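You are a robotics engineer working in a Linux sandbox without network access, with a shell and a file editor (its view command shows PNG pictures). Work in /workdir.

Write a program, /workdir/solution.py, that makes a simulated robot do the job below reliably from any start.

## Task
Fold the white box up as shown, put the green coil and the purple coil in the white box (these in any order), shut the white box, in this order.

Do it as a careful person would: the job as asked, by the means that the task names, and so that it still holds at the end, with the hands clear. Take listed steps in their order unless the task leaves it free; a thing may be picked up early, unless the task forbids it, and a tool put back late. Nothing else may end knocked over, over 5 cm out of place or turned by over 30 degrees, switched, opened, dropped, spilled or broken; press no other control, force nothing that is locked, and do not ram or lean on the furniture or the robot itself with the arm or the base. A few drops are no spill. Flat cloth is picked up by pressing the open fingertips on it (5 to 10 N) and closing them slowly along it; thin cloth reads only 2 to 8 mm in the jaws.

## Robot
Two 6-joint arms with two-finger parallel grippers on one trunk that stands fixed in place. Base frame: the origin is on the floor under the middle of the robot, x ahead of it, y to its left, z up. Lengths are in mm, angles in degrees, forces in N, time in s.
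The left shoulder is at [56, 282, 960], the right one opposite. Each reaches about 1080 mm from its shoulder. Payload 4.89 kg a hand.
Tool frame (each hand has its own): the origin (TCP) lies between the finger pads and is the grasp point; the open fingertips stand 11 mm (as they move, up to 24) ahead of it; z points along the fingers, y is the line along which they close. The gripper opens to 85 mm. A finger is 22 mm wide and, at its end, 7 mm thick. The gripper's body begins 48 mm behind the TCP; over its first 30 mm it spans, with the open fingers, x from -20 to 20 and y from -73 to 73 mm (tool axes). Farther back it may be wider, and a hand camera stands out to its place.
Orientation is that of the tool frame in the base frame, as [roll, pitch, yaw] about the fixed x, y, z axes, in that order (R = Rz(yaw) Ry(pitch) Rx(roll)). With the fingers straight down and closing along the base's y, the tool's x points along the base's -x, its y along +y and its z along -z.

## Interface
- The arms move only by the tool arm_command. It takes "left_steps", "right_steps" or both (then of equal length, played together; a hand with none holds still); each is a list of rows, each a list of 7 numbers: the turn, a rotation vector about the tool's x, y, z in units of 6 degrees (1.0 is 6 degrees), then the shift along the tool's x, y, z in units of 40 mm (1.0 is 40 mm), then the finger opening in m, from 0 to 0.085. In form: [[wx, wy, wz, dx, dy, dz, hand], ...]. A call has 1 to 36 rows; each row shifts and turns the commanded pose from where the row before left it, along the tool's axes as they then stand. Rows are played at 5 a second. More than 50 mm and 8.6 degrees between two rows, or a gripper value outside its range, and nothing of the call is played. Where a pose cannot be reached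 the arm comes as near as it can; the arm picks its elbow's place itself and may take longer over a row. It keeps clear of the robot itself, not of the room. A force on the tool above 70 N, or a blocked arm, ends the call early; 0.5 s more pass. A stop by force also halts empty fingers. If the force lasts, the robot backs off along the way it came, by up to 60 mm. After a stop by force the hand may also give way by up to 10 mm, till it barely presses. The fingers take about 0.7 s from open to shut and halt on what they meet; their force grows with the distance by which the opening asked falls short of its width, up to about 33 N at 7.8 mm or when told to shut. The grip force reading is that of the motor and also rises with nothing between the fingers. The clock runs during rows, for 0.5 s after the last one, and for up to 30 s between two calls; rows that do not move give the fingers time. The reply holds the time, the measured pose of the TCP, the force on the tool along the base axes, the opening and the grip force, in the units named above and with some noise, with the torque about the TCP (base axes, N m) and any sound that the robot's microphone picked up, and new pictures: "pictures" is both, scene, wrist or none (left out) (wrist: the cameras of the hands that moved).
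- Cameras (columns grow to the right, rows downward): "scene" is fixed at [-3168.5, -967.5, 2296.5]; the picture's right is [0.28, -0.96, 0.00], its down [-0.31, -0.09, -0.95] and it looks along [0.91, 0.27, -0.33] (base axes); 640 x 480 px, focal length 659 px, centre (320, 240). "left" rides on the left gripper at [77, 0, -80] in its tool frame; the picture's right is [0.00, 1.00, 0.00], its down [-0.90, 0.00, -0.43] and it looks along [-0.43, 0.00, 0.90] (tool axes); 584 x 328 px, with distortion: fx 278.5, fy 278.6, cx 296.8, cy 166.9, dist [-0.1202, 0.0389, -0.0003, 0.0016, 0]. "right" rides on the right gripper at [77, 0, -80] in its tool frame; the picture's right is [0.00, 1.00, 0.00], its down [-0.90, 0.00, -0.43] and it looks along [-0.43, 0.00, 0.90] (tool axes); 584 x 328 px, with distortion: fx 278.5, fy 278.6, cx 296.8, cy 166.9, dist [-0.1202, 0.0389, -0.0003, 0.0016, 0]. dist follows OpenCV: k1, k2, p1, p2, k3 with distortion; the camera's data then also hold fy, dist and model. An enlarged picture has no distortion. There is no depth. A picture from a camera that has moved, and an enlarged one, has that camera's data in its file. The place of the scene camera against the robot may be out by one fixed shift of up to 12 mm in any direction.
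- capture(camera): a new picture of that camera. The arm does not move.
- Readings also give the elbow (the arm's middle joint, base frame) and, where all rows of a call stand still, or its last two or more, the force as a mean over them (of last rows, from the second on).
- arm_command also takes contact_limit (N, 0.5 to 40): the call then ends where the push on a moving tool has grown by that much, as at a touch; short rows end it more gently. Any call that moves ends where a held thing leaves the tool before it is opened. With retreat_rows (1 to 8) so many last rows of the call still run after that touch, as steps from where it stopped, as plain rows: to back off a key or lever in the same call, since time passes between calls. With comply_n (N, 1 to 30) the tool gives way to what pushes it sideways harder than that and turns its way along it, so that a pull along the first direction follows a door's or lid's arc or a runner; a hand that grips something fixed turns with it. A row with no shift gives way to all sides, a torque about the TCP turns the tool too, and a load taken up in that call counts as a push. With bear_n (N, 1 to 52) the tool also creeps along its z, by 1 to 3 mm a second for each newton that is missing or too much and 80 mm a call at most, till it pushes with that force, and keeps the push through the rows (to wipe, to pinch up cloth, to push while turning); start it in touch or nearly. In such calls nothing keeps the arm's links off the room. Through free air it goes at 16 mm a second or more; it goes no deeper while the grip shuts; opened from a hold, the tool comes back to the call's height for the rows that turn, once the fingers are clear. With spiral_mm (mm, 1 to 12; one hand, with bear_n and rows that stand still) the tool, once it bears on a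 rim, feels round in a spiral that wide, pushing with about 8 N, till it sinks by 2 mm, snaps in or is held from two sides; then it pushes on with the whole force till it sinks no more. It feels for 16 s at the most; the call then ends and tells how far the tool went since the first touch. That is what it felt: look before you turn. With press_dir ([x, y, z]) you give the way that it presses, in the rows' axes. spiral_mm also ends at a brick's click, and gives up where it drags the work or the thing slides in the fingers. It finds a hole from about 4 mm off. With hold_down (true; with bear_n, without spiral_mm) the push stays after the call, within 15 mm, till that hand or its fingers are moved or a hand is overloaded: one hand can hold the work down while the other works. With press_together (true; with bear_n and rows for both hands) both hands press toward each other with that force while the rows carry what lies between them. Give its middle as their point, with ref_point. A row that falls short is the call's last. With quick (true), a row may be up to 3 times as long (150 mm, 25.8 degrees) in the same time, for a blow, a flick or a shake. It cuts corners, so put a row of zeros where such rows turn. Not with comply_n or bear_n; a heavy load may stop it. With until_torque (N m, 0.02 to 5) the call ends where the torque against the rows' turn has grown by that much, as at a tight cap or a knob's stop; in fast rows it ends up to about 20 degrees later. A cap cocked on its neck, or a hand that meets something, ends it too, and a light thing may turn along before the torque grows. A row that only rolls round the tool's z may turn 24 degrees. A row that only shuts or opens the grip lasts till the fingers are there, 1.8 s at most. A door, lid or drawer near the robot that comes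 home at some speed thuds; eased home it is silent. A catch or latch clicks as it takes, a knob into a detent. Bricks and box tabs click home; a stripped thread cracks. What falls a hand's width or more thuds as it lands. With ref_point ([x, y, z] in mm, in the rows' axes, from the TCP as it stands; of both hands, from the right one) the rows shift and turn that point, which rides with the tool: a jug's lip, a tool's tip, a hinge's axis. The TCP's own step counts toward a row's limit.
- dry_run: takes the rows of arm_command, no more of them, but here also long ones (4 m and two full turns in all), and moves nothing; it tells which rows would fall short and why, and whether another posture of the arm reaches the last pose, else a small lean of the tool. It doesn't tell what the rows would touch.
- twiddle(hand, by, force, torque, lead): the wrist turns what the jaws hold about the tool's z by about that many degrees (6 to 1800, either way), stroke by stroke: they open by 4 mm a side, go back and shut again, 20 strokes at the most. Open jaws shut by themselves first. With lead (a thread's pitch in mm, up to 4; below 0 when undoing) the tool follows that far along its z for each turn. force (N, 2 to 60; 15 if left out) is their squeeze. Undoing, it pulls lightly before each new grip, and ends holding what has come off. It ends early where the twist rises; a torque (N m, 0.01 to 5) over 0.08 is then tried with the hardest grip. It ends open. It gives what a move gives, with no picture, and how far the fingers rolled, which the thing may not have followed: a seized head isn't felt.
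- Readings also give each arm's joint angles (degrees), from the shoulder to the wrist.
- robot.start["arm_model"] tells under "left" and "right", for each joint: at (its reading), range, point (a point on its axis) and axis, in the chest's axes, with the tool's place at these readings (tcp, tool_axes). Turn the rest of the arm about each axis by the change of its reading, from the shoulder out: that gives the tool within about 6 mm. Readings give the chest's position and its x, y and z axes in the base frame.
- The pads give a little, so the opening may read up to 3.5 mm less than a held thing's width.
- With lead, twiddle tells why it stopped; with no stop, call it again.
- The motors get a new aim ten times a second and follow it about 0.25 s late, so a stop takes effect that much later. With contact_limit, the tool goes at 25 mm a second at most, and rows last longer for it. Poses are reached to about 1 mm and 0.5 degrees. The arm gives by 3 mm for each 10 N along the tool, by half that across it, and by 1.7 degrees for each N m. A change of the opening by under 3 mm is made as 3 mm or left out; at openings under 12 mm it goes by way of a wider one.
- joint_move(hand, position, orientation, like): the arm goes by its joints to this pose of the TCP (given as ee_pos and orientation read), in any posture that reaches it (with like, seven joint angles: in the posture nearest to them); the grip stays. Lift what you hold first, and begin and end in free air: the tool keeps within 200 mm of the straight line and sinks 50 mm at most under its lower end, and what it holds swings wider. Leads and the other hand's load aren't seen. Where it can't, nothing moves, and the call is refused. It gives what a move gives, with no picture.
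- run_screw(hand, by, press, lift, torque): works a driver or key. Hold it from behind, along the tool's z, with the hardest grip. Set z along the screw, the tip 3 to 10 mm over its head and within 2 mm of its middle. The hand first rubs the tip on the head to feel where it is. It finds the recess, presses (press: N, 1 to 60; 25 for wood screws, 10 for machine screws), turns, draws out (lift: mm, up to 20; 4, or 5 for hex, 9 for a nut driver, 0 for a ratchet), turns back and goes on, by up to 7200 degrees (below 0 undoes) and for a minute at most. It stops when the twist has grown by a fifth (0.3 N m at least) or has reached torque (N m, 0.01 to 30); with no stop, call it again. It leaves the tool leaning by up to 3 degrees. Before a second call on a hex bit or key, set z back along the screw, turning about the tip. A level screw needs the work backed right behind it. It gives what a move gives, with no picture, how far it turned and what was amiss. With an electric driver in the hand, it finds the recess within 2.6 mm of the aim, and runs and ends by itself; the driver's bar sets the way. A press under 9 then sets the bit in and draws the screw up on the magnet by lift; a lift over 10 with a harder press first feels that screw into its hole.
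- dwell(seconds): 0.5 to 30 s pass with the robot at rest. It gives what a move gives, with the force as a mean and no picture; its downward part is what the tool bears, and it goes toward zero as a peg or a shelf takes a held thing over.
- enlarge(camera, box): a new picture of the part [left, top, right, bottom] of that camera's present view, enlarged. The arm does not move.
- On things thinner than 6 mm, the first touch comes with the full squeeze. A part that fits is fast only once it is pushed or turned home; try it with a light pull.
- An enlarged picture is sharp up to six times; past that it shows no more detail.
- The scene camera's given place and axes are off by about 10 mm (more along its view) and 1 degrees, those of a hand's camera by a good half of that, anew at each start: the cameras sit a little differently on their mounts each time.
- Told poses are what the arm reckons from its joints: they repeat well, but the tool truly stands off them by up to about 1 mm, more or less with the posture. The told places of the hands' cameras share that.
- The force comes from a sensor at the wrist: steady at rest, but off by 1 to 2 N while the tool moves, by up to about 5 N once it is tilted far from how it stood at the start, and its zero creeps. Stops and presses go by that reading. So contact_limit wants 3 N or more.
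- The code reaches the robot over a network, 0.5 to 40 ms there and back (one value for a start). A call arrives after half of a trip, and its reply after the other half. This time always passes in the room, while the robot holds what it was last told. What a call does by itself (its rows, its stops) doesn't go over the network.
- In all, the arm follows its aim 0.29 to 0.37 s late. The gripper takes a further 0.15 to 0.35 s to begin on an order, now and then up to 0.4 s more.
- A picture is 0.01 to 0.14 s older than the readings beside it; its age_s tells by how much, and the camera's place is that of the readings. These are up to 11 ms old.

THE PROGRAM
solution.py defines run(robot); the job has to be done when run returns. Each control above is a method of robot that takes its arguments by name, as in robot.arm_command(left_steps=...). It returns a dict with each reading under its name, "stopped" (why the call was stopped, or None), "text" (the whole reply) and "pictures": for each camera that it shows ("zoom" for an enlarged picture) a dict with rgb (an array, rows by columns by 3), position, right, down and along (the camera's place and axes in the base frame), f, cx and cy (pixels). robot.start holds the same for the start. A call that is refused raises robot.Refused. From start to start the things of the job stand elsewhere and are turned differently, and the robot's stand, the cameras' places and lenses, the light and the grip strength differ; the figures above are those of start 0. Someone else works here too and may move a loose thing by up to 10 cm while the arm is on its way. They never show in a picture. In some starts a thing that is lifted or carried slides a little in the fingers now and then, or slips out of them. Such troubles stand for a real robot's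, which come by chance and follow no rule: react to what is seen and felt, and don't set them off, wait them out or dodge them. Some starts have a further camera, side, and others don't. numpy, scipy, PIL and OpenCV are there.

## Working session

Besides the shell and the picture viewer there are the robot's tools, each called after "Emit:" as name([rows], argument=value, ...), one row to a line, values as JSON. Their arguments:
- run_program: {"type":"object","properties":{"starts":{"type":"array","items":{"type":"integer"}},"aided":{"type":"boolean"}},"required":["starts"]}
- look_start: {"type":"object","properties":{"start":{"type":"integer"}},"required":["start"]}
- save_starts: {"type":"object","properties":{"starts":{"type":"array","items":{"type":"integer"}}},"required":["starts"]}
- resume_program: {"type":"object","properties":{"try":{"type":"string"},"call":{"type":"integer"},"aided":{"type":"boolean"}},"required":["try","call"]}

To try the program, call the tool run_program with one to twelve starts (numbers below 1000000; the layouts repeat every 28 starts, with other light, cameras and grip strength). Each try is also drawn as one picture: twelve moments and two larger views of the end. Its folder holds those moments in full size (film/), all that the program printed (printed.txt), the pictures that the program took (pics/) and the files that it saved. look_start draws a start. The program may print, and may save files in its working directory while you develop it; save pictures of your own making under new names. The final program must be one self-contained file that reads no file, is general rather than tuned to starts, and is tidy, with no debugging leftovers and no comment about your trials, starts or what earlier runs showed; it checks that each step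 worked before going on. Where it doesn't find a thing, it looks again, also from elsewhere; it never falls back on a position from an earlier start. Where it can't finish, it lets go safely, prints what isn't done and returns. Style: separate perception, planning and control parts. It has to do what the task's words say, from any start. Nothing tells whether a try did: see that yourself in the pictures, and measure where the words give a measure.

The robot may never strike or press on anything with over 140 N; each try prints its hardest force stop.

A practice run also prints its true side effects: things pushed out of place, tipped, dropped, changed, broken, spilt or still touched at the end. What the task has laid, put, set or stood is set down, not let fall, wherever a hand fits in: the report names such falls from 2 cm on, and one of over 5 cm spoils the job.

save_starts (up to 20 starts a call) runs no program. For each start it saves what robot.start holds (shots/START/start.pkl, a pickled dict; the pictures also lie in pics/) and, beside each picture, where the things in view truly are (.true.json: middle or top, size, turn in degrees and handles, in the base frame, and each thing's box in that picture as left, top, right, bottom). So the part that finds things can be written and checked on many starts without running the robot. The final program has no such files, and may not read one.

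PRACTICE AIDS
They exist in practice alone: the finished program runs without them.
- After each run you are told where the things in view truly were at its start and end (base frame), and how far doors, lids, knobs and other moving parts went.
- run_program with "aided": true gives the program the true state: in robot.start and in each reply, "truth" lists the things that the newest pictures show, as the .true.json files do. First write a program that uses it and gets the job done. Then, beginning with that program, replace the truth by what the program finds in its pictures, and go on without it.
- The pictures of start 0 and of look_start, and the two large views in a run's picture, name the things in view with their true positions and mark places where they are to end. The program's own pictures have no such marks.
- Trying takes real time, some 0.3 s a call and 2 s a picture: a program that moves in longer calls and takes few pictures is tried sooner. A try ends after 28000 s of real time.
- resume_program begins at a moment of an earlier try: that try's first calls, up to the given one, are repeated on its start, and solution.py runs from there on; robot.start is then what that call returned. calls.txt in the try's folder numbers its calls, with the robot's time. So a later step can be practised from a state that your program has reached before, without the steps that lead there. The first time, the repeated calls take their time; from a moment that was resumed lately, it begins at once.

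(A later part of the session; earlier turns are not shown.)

Emit:
run_program(starts=[0,1,9,11,12,25], aided=true)

```text
start 0: the program ran to its end; ended at 993 s after 410 calls; force stops 0; side effects: none; picture: runs/057_start0/film.png
truly, at the start (base frame, mm): white box middle [750.0, 218.0, 741.0], turned 6.0 degrees; coil middle [665.0, -67.0, 752.0], turned 129.0 degrees; white box inside top [750.0, 220.0, 743.0], turned 6.0 degrees; coil middle [980.0, 9.0, 752.0], turned -8.0 degrees; white box left back ear middle [638.0, 309.0, 741.0], turned to 0.0 degrees (shut 90.0, open 0.0); white box left side middle [648.0, 208.0, 741.0], turned to -0.0 degrees (shut 90.0, open 0.0); white box left lid wing middle [639.0, 410.0, 741.0], turned to 0.0 degrees (shut 90.0, open 0.0); white box back wall middle [740.0, 320.0, 741.0], turned to -0.0 degrees (shut 90.0, open 0.0); white box left front ear middle [658.0, 106.0, 741.0], turned to -0.0 degrees (shut 90.0, open 0.0); white box lid middle [730.0, 416.0, 741.0], turned to 0.0 degrees (shut 90.0, open 0.0); white box front wall middle [760.0, 116.0, 741.0], turned to -0.0 degrees (shut 90.0, open 0.0); white box inner wall middle [766.0, 59.0, 741.0], turned to 0.0 degrees (shut 90.0, open 0.0); white box wall top middle [763.0, 88.0, 741.0], turned to -0.0 degrees (shut 90.0, open 0.0); white box lid flap middle [721.0, 508.0, 741.0], turned to 0.0 degrees (shut 90.0, open 0.0); white box right back ear middle [841.0, 329.0, 741.0], turned to 0.0 degrees (shut 90.0, open 0.0); white box right side middle [852.0, 228.0, 741.0], turned to -0.0 degrees (shut 90.0, open 0.0)
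truly, at the end (base frame, mm): coil middle [618.0, 111.0, 755.0], turned -13.0 degrees; carton middle [640.0, -500.0, 744.0], turned -88.0 degrees; white box back wall middle [655.0, 184.0, 767.0], turned to 87.9 degrees (shut 90.0, open 0.0); white box left lid wing middle [580.0, 115.0, 775.0], turned to 96.7 degrees (shut 90.0, open 0.0); white box lid middle [650.0, 113.0, 794.0], turned to 90.6 degrees (shut 90.0, open 0.0); white box left side middle [573.0, 112.0, 767.0], turned to 90.4 degrees (shut 90.0, open 0.0); white box wall top middle [644.0, 33.0, 793.0], turned to 87.0 degrees (shut 90.0, open 0.0)
truly, parts that move: white box left back ear turns from 90 (shut) to 0 (open) degrees: 0 at the start, -27.9 to 162.9 on the way, 94.1 at the end; white box left side turns from 90 (shut) to 0 (open) degrees: -0 at the start, -0 to 146.8 on the way, 90.4 at the end; white box left lid wing turns from 90 (shut) to 0 (open) degrees: 0 at the start, 0 to 162.7 on the way, 96.7 at the end; white box back wall turns from 90 (shut) to 0 (open) degrees: -0 at the start, -0.1 to 90.7 on the way, 87.9 at the end; white box left front ear turns from 90 (shut) to 0 (open) degrees: -0 at the start, -27.9 to 161.3 on the way, 89.6 at the end; white box lid turns from 90 (shut) to 0 (open) degrees: 0 at the start, -0.1 to 90.6 on the way, 90.6 at the end; white box front wall turns from 90 (shut) to 0 (open) degrees: -0 at the start, -0 to 92.9 on the way, 89.4 at the end; white box inner wall turns from 90 (shut) to 0 (open) degrees: 0 at the start, 0 to 111.9 on the way, 92.1 at the end
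The box is folded, holds both coils and is shut.

start 1: the program ran to its end; ended at 1342 s after 532 calls; force stops 0; side effects: none; picture: runs/057_start1/film.png
truly, at the start (base frame, mm): white box middle [746.0, 245.0, 741.0], turned -179.0 degrees; coil middle [734.0, -219.0, 752.0], turned 153.0 degrees; white box inside top [746.0, 243.0, 743.0], turned -179.0 degrees; coil middle [919.0, -205.0, 752.0], turned -82.0 degrees; white box right side middle [644.0, 243.0, 741.0], turned to -0.0 degrees (shut 90.0, open 0.0); white box right back ear middle [646.0, 141.0, 741.0], turned to 0.0 degrees (shut 90.0, open 0.0); white box right front ear middle [643.0, 346.0, 741.0], turned to -0.0 degrees (shut 90.0, open 0.0); white box right lid wing middle [658.0, 41.0, 741.0], turned to 0.0 degrees (shut 90.0, open 0.0); white box back wall middle [748.0, 142.0, 741.0], turned to -0.0 degrees (shut 90.0, open 0.0); carton middle [640.0, -600.0, 744.0], turned -88.0 degrees; white box front wall middle [745.0, 347.0, 741.0], turned to -0.0 degrees (shut 90.0, open 0.0); white box wall top middle [744.0, 376.0, 741.0], turned to -0.0 degrees (shut 90.0, open 0.0); white box lid middle [749.0, 45.0, 741.0], turned to 0.0 degrees (shut 90.0, open 0.0); white box inner wall middle [744.0, 404.0, 741.0], turned to 0.0 degrees (shut 90.0, open 0.0); white box left side middle [848.0, 246.0, 741.0], turned to -0.0 degrees (shut 90.0, open 0.0)
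truly, at the end (base frame, mm): white box back wall middle [658.0, 181.0, 767.0], turned to 87.8 degrees (shut 90.0, open 0.0); carton middle [640.0, -600.0, 744.0], turned -88.0 degrees; white box left lid wing middle [588.0, 108.0, 772.0], turned to 97.2 degrees (shut 90.0, open 0.0); white box lid middle [657.0, 110.0, 791.0], turned to 93.4 degrees (shut 90.0, open 0.0); white box left side middle [581.0, 104.0, 767.0], turned to 89.5 degrees (shut 90.0, open 0.0)
truly, parts that move: white box right side turns from 90 (shut) to 0 (open) degrees: -0 at the start, -0 to 146.7 on the way, 89.5 at the end; white box right back ear turns from 90 (shut) to 0 (open) degrees: 0 at the start, -27.9 to 159.8 on the way, 91.4 at the end; white box right front ear turns from 90 (shut) to 0 (open) degrees: -0 at the start, -27.9 to 159.4 on the way, 89.6 at the end; white box right lid wing turns from 90 (shut) to 0 (open) degrees: 0 at the start, 0 to 165.8 on the way, 97.1 at the end; white box back wall turns from 90 (shut) to 0 (open) degrees: -0 at the start, -0.3 to 90.7 on the way, 87.8 at the end; white box front wall turns from 90 (shut) to 0 (open) degrees: -0 at the start, -0.4 to 92.7 on the way, 89.5 at the end; white box wall top turns from 90 (shut) to 0 (open) degrees: -0 at the start, -1.2 to 86.3 on the way, 81.2 at the end; white box lid turns from 90 (shut) to 0 (open) degrees: 0 at the start, 0 to 93.4 on the way, 93.4 at the end
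Trying again: the coil slipped out of the jaws.
The box is folded, holds both coils and is shut.

start 9: the program ran to its end; ended at 967 s after 401 calls; force stops 0; side effects: none; picture: runs/057_start9/film.png
truly, at the start (base frame, mm): white box middle [882.0, 268.0, 741.0], turned -2.0 degrees; coil middle [853.0, -15.0, 752.0], turned -104.0 degrees; white box inside top [882.0, 270.0, 743.0], turned -2.0 degrees; coil middle [747.0, 49.0, 752.0], turned -109.0 degrees; white box left back ear middle [784.0, 374.0, 741.0], turned to 0.0 degrees (shut 90.0, open 0.0); white box left side middle [780.0, 272.0, 741.0], turned to -0.0 degrees (shut 90.0, open 0.0); white box left lid wing middle [798.0, 474.0, 741.0], turned to 0.0 degrees (shut 90.0, open 0.0); white box left front ear middle [776.0, 170.0, 741.0], turned to -0.0 degrees (shut 90.0, open 0.0); white box back wall middle [886.0, 370.0, 741.0], turned to -0.0 degrees (shut 90.0, open 0.0); white box lid middle [890.0, 467.0, 741.0], turned to 0.0 degrees (shut 90.0, open 0.0); white box front wall middle [878.0, 166.0, 741.0], turned to -0.0 degrees (shut 90.0, open 0.0)
truly, at the end (base frame, mm): carton middle [740.0, -500.0, 744.0], turned -88.0 degrees; white box back wall middle [757.0, 183.0, 767.0], turned to 87.7 degrees (shut 90.0, open 0.0); white box left lid wing middle [680.0, 117.0, 773.0], turned to 96.9 degrees (shut 90.0, open 0.0); white box left side middle [673.0, 114.0, 767.0], turned to 90.4 degrees (shut 90.0, open 0.0); white box lid middle [750.0, 113.0, 792.0], turned to 92.7 degrees (shut 90.0, open 0.0)
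truly, parts that move: white box left back ear turns from 90 (shut) to 0 (open) degrees: 0 at the start, -29.8 to 163.6 on the way, 91.5 at the end; white box left side turns from 90 (shut) to 0 (open) degrees: -0 at the start, -0.8 to 147.2 on the way, 90.4 at the end; white box left lid wing turns from 90 (shut) to 0 (open) degrees: 0 at the start, -0.6 to 163.1 on the way, 96.9 at the end; white box left front ear turns from 90 (shut) to 0 (open) degrees: -0 at the start, -29.8 to 162.2 on the way, 89.6 at the end; white box back wall turns from 90 (shut) to 0 (open) degrees: -0 at the start, -0.2 to 90.6 on the way, 87.7 at the end; white box lid turns from 90 (shut) to 0 (open) degrees: 0 at the start, -0.1 to 92.7 on the way, 92.7 at the end; white box front wall turns from 90 (shut) to 0 (open) degrees: -0 at the start, -0 to 92.9 on the way, 89.4 at the end; white box right side turns from 90 (shut) to 0 (open) degrees: -0 at the start, -0 to 146.2 on the way, 90.8 at the end
The box is folded, holds both coils and is shut.

start 11: the program ran to its end; ended at 1054 s after 429 calls; force stops 1, the hardest at 70 N; side effects: none; picture: runs/057_start11/film.png
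truly, at the start (base frame, mm): white box middle [758.0, 161.0, 741.0], turned 5.0 degrees; coil middle [995.0, 103.0, 752.0], turned 179.0 degrees; white box inside top [758.0, 162.0, 743.0], turned 5.0 degrees; coil middle [717.0, -140.0, 752.0], turned 179.0 degrees; white box left back ear middle [647.0, 252.0, 741.0], turned to 0.0 degrees (shut 90.0, open 0.0); white box left lid wing middle [648.0, 354.0, 741.0], turned to 0.0 degrees (shut 90.0, open 0.0); white box left side middle [656.0, 151.0, 741.0], turned to -0.0 degrees (shut 90.0, open 0.0); white box back wall middle [748.0, 262.0, 741.0], turned to -0.0 degrees (shut 90.0, open 0.0); white box lid middle [739.0, 359.0, 741.0], turned to 0.0 degrees (shut 90.0, open 0.0); white box left front ear middle [666.0, 49.0, 741.0], turned to -0.0 degrees (shut 90.0, open 0.0); white box lid flap middle [731.0, 451.0, 741.0], turned to 0.0 degrees (shut 90.0, open 0.0); carton middle [640.0, -500.0, 744.0], turned -88.0 degrees; white box right back ear middle [850.0, 271.0, 741.0], turned to 0.0 degrees (shut 90.0, open 0.0); white box right lid wing middle [830.0, 371.0, 741.0], turned to 0.0 degrees (shut 90.0, open 0.0); white box front wall middle [767.0, 59.0, 741.0], turned to -0.0 degrees (shut 90.0, open 0.0); white box right side middle [860.0, 170.0, 741.0], turned to -0.0 degrees (shut 90.0, open 0.0)
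truly, at the end (base frame, mm): carton middle [640.0, -500.0, 744.0], turned -88.0 degrees; white box back wall middle [658.0, 182.0, 767.0], turned to 87.6 degrees (shut 90.0, open 0.0); white box left lid wing middle [585.0, 111.0, 774.0], turned to 96.2 degrees (shut 90.0, open 0.0); white box lid middle [655.0, 111.0, 793.0], turned to 91.6 degrees (shut 90.0, open 0.0); white box left side middle [579.0, 107.0, 767.0], turned to 90.2 degrees (shut 90.0, open 0.0)
truly, parts that move: white box left back ear turns from 90 (shut) to 0 (open) degrees: 0 at the start, -27.9 to 160.9 on the way, 91.4 at the end; white box left lid wing turns from 90 (shut) to 0 (open) degrees: 0 at the start, -0.4 to 161.9 on the way, 96.2 at the end; white box left side turns from 90 (shut) to 0 (open) degrees: -0 at the start, -0.9 to 146.7 on the way, 90.2 at the end; white box back wall turns from 90 (shut) to 0 (open) degrees: -0 at the start, -0.1 to 90.6 on the way, 87.6 at the end; white box lid turns from 90 (shut) to 0 (open) degrees: 0 at the start, -0.2 to 91.6 on the way, 91.6 at the end; white box left front ear turns from 90 (shut) to 0 (open) degrees: -0 at the start, -27.9 to 160.4 on the way, 89.6 at the end; white box lid flap turns from 90 (shut) to 0 (open) degrees: 0 at the start, 0 to 121.7 on the way, 88 at the end; white box right back ear turns from 90 (shut) to 0 (open) degrees: 0 at the start, -27.9 to 160.1 on the way, 91.5 at the end
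Trying again: the left hand was stopped: stopped in row 5 (right hand): the force on the tool passed its limit at 70 N (the readings are from after the stop); the commanded pose is now the measured one.
The box is folded, holds both coils and is shut.

start 12: the program ran to its end; ended at 1029 s after 420 calls; force stops 0; side effects: none; picture: runs/057_start12/film.png
truly, at the start (base frame, mm): white box middle [825.0, 111.0, 741.0], turned -14.0 degrees; coil middle [928.0, -156.0, 752.0], turned -109.0 degrees; white box inside top [825.0, 113.0, 743.0], turned -14.0 degrees; coil middle [1050.0, -70.0, 752.0], turned -17.0 degrees; white box left side middle [726.0, 137.0, 741.0], turned to -0.0 degrees (shut 90.0, open 0.0); white box left back ear middle [751.0, 235.0, 741.0], turned to 0.0 degrees (shut 90.0, open 0.0); white box left front ear middle [700.0, 38.0, 741.0], turned to -0.0 degrees (shut 90.0, open 0.0); white box left lid wing middle [787.0, 330.0, 741.0], turned to 0.0 degrees (shut 90.0, open 0.0); white box back wall middle [850.0, 210.0, 741.0], turned to -0.0 degrees (shut 90.0, open 0.0); white box front wall middle [799.0, 12.0, 741.0], turned to -0.0 degrees (shut 90.0, open 0.0); white box lid middle [874.0, 304.0, 741.0], turned to 0.0 degrees (shut 90.0, open 0.0); white box wall top middle [792.0, -16.0, 741.0], turned to -0.0 degrees (shut 90.0, open 0.0); white box inner wall middle [785.0, -43.0, 741.0], turned to 0.0 degrees (shut 90.0, open 0.0); white box right side middle [924.0, 86.0, 741.0], turned to -0.0 degrees (shut 90.0, open 0.0); white box right back ear middle [949.0, 184.0, 741.0], turned to 0.0 degrees (shut 90.0, open 0.0); white box lid flap middle [897.0, 394.0, 741.0], turned to 0.0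 degrees (shut 90.0, open 0.0)
truly, at the end (base frame, mm): white box back wall middle [741.0, 183.0, 767.0], turned to 87.6 degrees (shut 90.0, open 0.0); carton middle [740.0, -550.0, 744.0], turned -88.0 degrees; white box left lid wing middle [669.0, 111.0, 773.0], turned to 96.1 degrees (shut 90.0, open 0.0); white box left side middle [662.0, 107.0, 767.0], turned to 89.3 degrees (shut 90.0, open 0.0); white box lid middle [739.0, 113.0, 792.0], turned to 92.7 degrees (shut 90.0, open 0.0)
truly, parts that move: white box left side turns from 90 (shut) to 0 (open) degrees: -0 at the start, -0.8 to 146.9 on the way, 89.3 at the end; white box left back ear turns from 90 (shut) to 0 (open) degrees: 0 at the start, -28.1 to 160 on the way, 89.6 at the end; white box left front ear turns from 90 (shut) to 0 (open) degrees: -0 at the start, -28.1 to 162.2 on the way, 89.6 at the end; white box left lid wing turns from 90 (shut) to 0 (open) degrees: 0 at the start, -0.7 to 161.6 on the way, 96.1 at the end; white box back wall turns from 90 (shut) to 0 (open) degrees: -0 at the start, -0.2 to 90.7 on the way, 87.6 at the end; white box front wall turns from 90 (shut) to 0 (open) degrees: -0 at the start, -0 to 93 on the way, 89.4 at the end; white box lid turns from 90 (shut) to 0 (open) degrees: 0 at the start, 0 to 92.7 on the way, 92.7 at the end; white box wall top turns from 90 (shut) to 0 (open) degrees: -0 at the start, -1.2 to 90.8 on the way, 85.7 at the end
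The box is folded, holds both coils and is shut.

start 25: the program ran to its end; ended at 1272 s after 531 calls; force stops 0; side effects: none; picture: runs/057_start25/film.png
truly, at the start (base frame, mm): white box middle [831.0, 209.0, 741.0], turned 42.0 degrees; coil middle [707.0, 47.0, 752.0], turned -51.0 degrees; white box inside top [830.0, 210.0, 743.0], turned 42.0 degrees; coil middle [817.0, -114.0, 752.0], turned 118.0 degrees; white box left lid wing middle [628.0, 299.0, 741.0], turned to 0.0 degrees (shut 90.0, open 0.0); white box left back ear middle [687.0, 217.0, 741.0], turned to 0.0 degrees (shut 90.0, open 0.0); white box lid middle [698.0, 358.0, 741.0], turned to -0.0 degrees (shut 90.0, open 0.0); white box lid flap middle [637.0, 427.0, 741.0], turned to 0.0 degrees (shut 90.0, open 0.0); white box back wall middle [763.0, 285.0, 741.0], turned to -0.0 degrees (shut 90.0, open 0.0); white box left side middle [755.0, 141.0, 741.0], turned to -0.0 degrees (shut 90.0, open 0.0); white box right lid wing middle [765.0, 421.0, 741.0], turned to 0.0 degrees (shut 90.0, open 0.0); white box right back ear middle [839.0, 353.0, 741.0], turned to 0.0 degrees (shut 90.0, open 0.0); white box right side middle [907.0, 277.0, 741.0], turned to -0.0 degrees (shut 90.0, open 0.0); white box left front ear middle [823.0, 64.0, 741.0], turned to -0.0 degrees (shut 90.0, open 0.0)
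truly, at the end (base frame, mm): white box middle [688.0, 103.0, 742.0], turned -6.0 degrees; coil middle [699.0, -200.0, 752.0], turned -51.0 degrees; white box inside top [688.0, 105.0, 743.0], turned -6.0 degrees; coil middle [819.0, -185.0, 752.0], turned 118.0 degrees; white box left lid wing middle [616.0, 313.0, 742.0], turned to 0.0 degrees (shut 90.0, open 0.0); white box lid flap middle [716.0, 393.0, 742.0], turned to 0.2 degrees (shut 90.0, open 0.0); white box lid middle [707.0, 301.0, 741.0], turned to 0.0 degrees (shut 90.0, open 0.0); white box left back ear middle [646.0, 183.0, 768.0], turned to 85.7 degrees (shut 90.0, open 0.0); carton middle [690.0, -550.0, 744.0], turned -88.0 degrees; white box back wall middle [697.0, 205.0, 742.0], turned to -0.0 degrees (shut 90.0, open 0.0); white box right lid wing middle [798.0, 296.0, 742.0], turned to 0.1 degrees (shut 90.0, open 0.0); white box right back ear middle [746.0, 179.0, 769.0], turned to 72.4 degrees (shut 90.0, open 0.0); white box left side middle [611.0, 110.0, 767.0], turned to 87.8 degrees (shut 90.0, open 0.0); white box inner wall middle [675.0, -24.0, 784.0], turned to 16.4 degrees (shut 90.0, open 0.0); white box wall top middle [675.0, -24.0, 756.0], turned to 61.9 degrees (shut 90.0, open 0.0)
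truly, parts that move: white box left lid wing turns from 90 (shut) to 0 (open) degrees: 0 at the start, 0 to 0 on the way, 0 at the end; white box left back ear turns from 90 (shut) to 0 (open) degrees: 0 at the start, -31.3 to 160.2 on the way, 85.7 at the end; white box lid turns from 90 (shut) to 0 (open) degrees: -0 at the start, -1.1 to 0.1 on the way, 0 at the end; white box lid flap turns from 90 (shut) to 0 (open) degrees: 0 at the start, 0 to 0.2 on the way, 0.2 at the end; white box back wall turns from 90 (shut) to 0 (open) degrees: -0 at the start, -2.2 to 0.9 on the way, -0 at the end; white box left side turns from 90 (shut) to 0 (open) degrees: -0 at the start, -0.5 to 147.6 on the way, 87.8 at the end; white box right lid wing turns from 90 (shut) to 0 (open) degrees: 0 at the start, 0 to 0.1 on the way, 0.1 at the end; white box right back ear turns from 90 (shut) to 0 (open) degrees: 0 at the start, -26.1 to 158.5 on the way, 72.4 at the end
Trying again: the left hand was stopped: stopped in row 1 (left hand): the force on the tool changed by as much as was asked; the commanded pose now lies on the row's line, as far along as the tool got.
Trying again: the tabs did not click home.
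Trying again: the tabs did not click home.
Stopped: the right hand was stopped: stopped in row 3 (right hand): the force on the tool changed by as much as was asked; the commanded pose now lies on the row's line, as far along as the tool got. Not done: roll and lock the front wall; fold the lid's flap; fold the far wing; fold the near wing; raise the lid; put the coils in the box; shut the box.
```

```bash
cd /workdir; cp -r src old/src_v4; for k in 25; do grep -n "== STEP\|SEE\|PRINT\|!!\|poor" runs/057_start$k/log.txt | cut -c1-190; done
```

```text
1:== STEP 0 find the box and the coils call 0
19:  SEE [831.0,209.3,739.8] y41.8 err [-0.0,0.3,-0.2] -0.2 sup0.97 
23:== STEP 1 slide the blank into reach call 26
40:  SEE [831.2,209.1,739.8] y41.8 err [0.2,0.1,-0.2] -0.2 sup1.00 
57:  SEE [830.9,209.1,739.8] y41.8 err [-0.1,0.1,-0.2] -0.2 sup1.00 
66:  SEE [730.3,115.1,739.8] y44.5 err [0.3,0.1,-1.2] 0.5 sup0.99 
82:  SEE [675.4,97.5,739.8] y7.5 err [-0.6,0.5,-1.2] 0.5 sup1.00 
91:  SEE [700.2,99.9,739.8] y7.6 err [-0.8,0.9,-1.2] -0.4 sup1.00 
108:  SEE [686.1,98.4,739.8] y-1.1 err [0.1,0.4,-1.2] -0.1 sup1.00 
122:  SEE [686.1,98.4,739.5] y-1.0 err [0.1,0.4,-1.5] -0.0 sup0.98 
127:== STEP 2 fold the far side call 135
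133:  SEE [686.3,98.9,739.5] y-1.0 err [-0.7,0.9,-0.5] -0.0 sup0.99 
151:  SEE [685.9,99.8,739.5] y0.2 err [-0.1,0.8,-0.5] 0.2 sup0.89 rs87/86
152:== STEP 3 fold the near side call 160
159:  SEE [686.6,99.6,739.5] y0.2 err [-0.4,0.6,-0.5] 0.2 sup0.90 
173:  SEE [691.0,99.8,739.5] y-0.8 err [0.0,0.8,-0.5] 0.2 sup0.91 ls88/87
174:== STEP 4 fold the back ears call 182
182:  SEE [690.9,100.3,739.5] y-0.9 err [-0.1,1.3,-0.5] 0.1 sup0.88 
195:  SEE [692.0,100.6,739.5] y-1.1 err [-0.0,0.6,-0.5] -0.1 sup0.93 ls83/82 rs82/81 lbe90/87 rbe84/86
196:== STEP 5 fold the front ears call 205
205:  SEE [692.0,99.4,739.5] y-1.3 err [-1.0,-0.6,-0.5] -0.3 sup0.81 
218:  SEE [693.1,99.9,739.5] y-1.7 err [-0.9,-0.1,-0.5] 0.3 sup0.82 ls82/81 rs81/80 lfe84/88 rfe75/86
219:== STEP 6 raise the front wall call 229
233:  SEE [694.0,101.8,739.5] y-1.8 err [-1.0,0.8,-0.5] 0.2 sup0.81 fw89/47 iw65/18
234:== STEP 7 roll and lock the front wall call 243
256:  PRINT Trying again: the left hand was stopped: stopped in row 1 (left hand): the force on the tool changed by as much as was asked; the commanded pose now lies on the row's line, as fa
263:   poor fit 0.09
264:   poor fit 0.17
265:  SEE [665.9,149.4,739.5] y-4.4 err [-0.1,0.4,-1.5] 0.6 sup0.75 ls88/87 rs70/70 fw26/32 wt43/38 iw70/17
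274:  SEE [692.0,97.8,739.5] y-3.3 err [0.0,0.8,-1.5] -0.3 sup0.79 
300:   !! gap 17 miss 0 wall 300 bear_on_top:975 left [708.4,28.4,786.0] [708.4,28.5,780.0]
302:   !! gap 13 miss 0 wall 299 bear_on_top:975 left [708.4,28.5,780.0] [708.4,28.5,774.0]
304:   !! gap 10 miss 0 wall 298 bear_on_top:975 left [708.4,28.5,774.0] [708.4,28.4,768.0]
306:   !! gap 7 miss 0 wall 297 bear_on_top:975 left [708.4,28.4,768.0] [708.5,28.4,762.0]
308:   !! gap 2 miss 0 wall 296 bear_on_top:975 left [708.5,28.4,762.0] [707.1,28.6,756.0]
310:   !! gap 8 miss 0 wall 0 lock_front:992 right [641.1,27.5,788.3] [641.1,27.5,788.3]
312:   !! gap -2 miss 0 wall 296 bear_on_top:975 left [707.1,28.6,756.0] [706.2,29.3,750.0]
314:   !! gap -6 miss 0 wall 295 bear_on_top:975 left [706.2,29.3,750.0] [704.4,30.4,744.0]
316:   !! gap -9 miss 0 wall 295 bear_on_top:975 left [704.4,30.4,744.0] [703.2,30.9,738.0]
318:   !! gap -12 miss 0 wall 294 bear_on_top:975 left [703.2,30.9,738.0] [702.1,31.5,733.4]
320:   !! gap -12 miss 0 wall 294 bear_on_top:975 left [702.1,31.5,733.4] [702.0,31.4,732.3]
322:   !! gap -0 miss 0 wall 305 lock_front:994 left [702.0,31.4,732.3] [708.0,27.7,828.0]
338:   !! gap 19 miss 0 wall 296 bear_on_top:975 left [724.0,27.4,768.0] [724.2,27.4,762.0]
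340:   !! gap 15 miss 0 wall 296 bear_on_top:975 left [724.2,27.4,762.0] [722.6,28.3,756.0]
343:   !! gap 10 miss 0 wall 295 bear_on_top:975 left [722.6,28.3,756.0] [721.1,28.4,750.0]
345:   !! gap 5 miss 0 wall 295 bear_on_top:975 left [721.1,28.4,750.0] [720.1,29.0,744.0]
347:   !! gap 1 miss 0 wall 294 bear_on_top:975 left [720.1,29.0,744.0] [719.0,29.4,738.0]
349:   !! gap -2 miss 0 wall 294 bear_on_top:975 left [719.0,29.4,738.0] [718.0,30.0,733.1]
351:   !! gap -3 miss 0 wall 293 bear_on_top:975 left [718.0,30.0,733.1] [717.9,29.9,732.0]
353:   !! gap 11 miss 0 wall 304 lock_front:994 left [717.9,29.9,732.0] [722.9,26.8,828.0]
364:   !! gap 18 miss 0 wall 302 bear_on_top:975 left [700.2,28.5,798.0] [700.3,28.5,792.0]
366:   !! gap 15 miss 0 wall 301 bear_on_top:975 left [700.3,28.5,792.0] [700.4,28.6,786.0]
368:   !! gap 11 miss 0 wall 300 bear_on_top:975 left [700.4,28.6,786.0] [700.3,28.7,780.0]
370:   !! gap 7 miss 0 wall 299 bear_on_top:975 left [700.3,28.7,780.0] [700.3,28.7,774.0]
372:   !! gap 3 miss 0 wall 298 bear_on_top:975 left [700.3,28.7,774.0] [700.5,28.8,768.0]
374:   !! gap -0 miss 0 wall 298 bear_on_top:975 left [700.5,28.8,768.0] [700.5,28.8,762.0]
376:   !! gap -5 miss 0 wall 297 bear_on_top:975 left [700.5,28.8,762.0] [699.0,29.8,756.0]
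378:   !! gap 2 miss 0 wall 0 lock_front:992 right [641.1,27.5,788.3] [641.1,27.5,788.3]
380:   !! gap -9 miss 0 wall 296 bear_on_top:975 left [699.0,29.8,756.0] [697.8,29.9,750.0]
382:   !! gap -12 miss 0 wall 296 bear_on_top:975 left [697.8,29.9,750.0] [696.2,30.6,744.0]
384:   !! gap -14 miss 0 wall 295 bear_on_top:975 left [696.2,30.6,744.0] [694.5,31.1,738.0]
386:   !! gap -14 miss 0 wall 295 bear_on_top:975 left [694.5,31.1,738.0] [693.6,31.9,733.6]
388:   !! gap -13 miss 0 wall 294 bear_on_top:975 left [693.6,31.9,733.6] [693.4,32.0,732.6]
390:   !! gap -7 miss 0 wall 306 lock_front:994 left [693.4,32.0,732.6] [700.0,28.2,828.0]
405:   !! gap 17 miss 0 wall 298 bear_on_top:975 left [716.6,28.3,774.0] [716.6,28.3,768.0]
407:   !! gap 14 miss 0 wall 297 bear_on_top:975 left [716.6,28.3,768.0] [716.9,28.0,762.0]
409:   !! gap 9 miss 0 wall 296 bear_on_top:975 left [716.9,28.0,762.0] [715.4,28.8,756.0]
411:   !! gap 16 miss 0 wall 0 lock_front:992 right [641.1,27.5,788.3] [641.1,27.5,788.3]
413:   !! gap 4 miss 0 wall 296 bear_on_top:975 left [715.4,28.8,756.0] [713.7,29.5,750.0]
415:   !! gap -0 miss 0 wall 295 bear_on_top:975 left [713.7,29.5,750.0] [712.4,30.0,744.0]
417:   !! gap -5 miss 0 wall 295 bear_on_top:975 left [712.4,30.0,744.0] [711.0,30.9,738.0]
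419:   !! gap -8 miss 0 wall 294 bear_on_top:975 left [711.0,30.9,738.0] [709.8,31.4,733.4]
421:   !! gap -9 miss 0 wall 294 bear_on_top:975 left [709.8,31.4,733.4] [709.4,31.3,731.8]
423:   !! gap 5 miss 0 wall 304 lock_front:994 left [709.4,31.3,731.8] [716.0,27.2,828.0]
425:  PRINT Trying again: the tabs did not click home.
432:   poor fit 0.04
433:   poor fit 0.19
434:  SEE [727.0,128.8,739.5] y-2.4 err [0.0,0.8,-1.5] -0.4 sup0.95 ls88/88 rs83/83 fw12/12 wt37/25 iw-3/11
443:  SEE [689.3,100.5,739.5] y-2.7 err [-0.7,1.5,-1.5] 0.3 sup0.97 
472:   !! gap 17 miss 0 wall 303 bear_on_top:975 left [702.3,31.7,798.0] [701.0,32.4,792.0]
474:   !! gap 14 miss 0 wall 303 bear_on_top:975 left [701.0,32.4,792.0] [699.9,32.7,787.8]
477:   !! gap 9 miss 0 wall 302 bear_on_top:975 left [699.9,32.7,787.8] [698.7,33.5,781.8]
479:   !! gap 5 miss 0 wall 302 bear_on_top:975 left [698.7,33.5,781.8] [697.7,34.0,775.9]
481:   !! gap 4 miss 0 wall 301 bear_on_top:975 left [697.7,34.0,775.9] [697.5,33.9,774.9]
502:   !! gap 19 miss 0 wall 301 bear_on_top:975 left [715.0,32.4,784.2] [713.7,33.0,779.5]
518:   !! gap 19 miss 0 wall 304 bear_on_top:975 left [698.0,31.2,804.0] [696.0,31.9,798.0]
520:   !! gap 13 miss 0 wall 304 bear_on_top:975 left [696.0,31.9,798.0] [694.6,32.4,792.0]
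522:   !! gap 8 miss 0 wall 303 bear_on_top:975 left [694.6,32.4,792.0] [693.2,32.8,786.0]
524:   !! gap 5 miss 0 wall 303 bear_on_top:975 left [693.2,32.8,786.0] [692.7,33.3,782.8]
526:   !! gap 19 miss 0 wall 0 lock_front:992 right [638.9,29.7,795.0] [638.9,29.7,795.0]
528:   !! gap 0 miss 0 wall 302 bear_on_top:975 left [692.7,33.3,782.8] [691.6,33.8,776.8]
530:   !! gap -4 miss 0 wall 302 bear_on_top:975 left [691.6,33.8,776.8] [690.3,34.6,771.8]
532:   !! gap -4 miss 0 wall 301 bear_on_top:975 left [690.3,34.6,771.8] [690.0,34.7,770.8]
534:   !! gap 18 miss 0 wall 307 lock_front:994 left [690.0,34.7,770.8] [698.1,31.0,828.0]
553:   !! gap 17 miss 0 wall 302 bear_on_top:975 left [709.6,32.4,790.0] [708.1,32.7,784.0]
555:   !! gap 14 miss 0 wall 302 bear_on_top:975 left [708.1,32.7,784.0] [707.3,33.3,778.7]
557:   !! gap 13 miss 0 wall 301 bear_on_top:975 left [707.3,33.3,778.7] [706.8,33.2,777.5]
560:  PRINT Trying again: the tabs did not click home.
567:  SEE [687.3,104.5,739.5] y-5.3 err [-0.7,1.5,-1.5] -0.3 sup0.98 ls89/88 rs87/86 fw16/13 wt20/62 iw59/16
574:  PRINT Stopped: the right hand was stopped: stopped in row 3 (right hand): the force on the tool changed by as much as was asked; the commanded pose now lies on the row's line, as far a
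```

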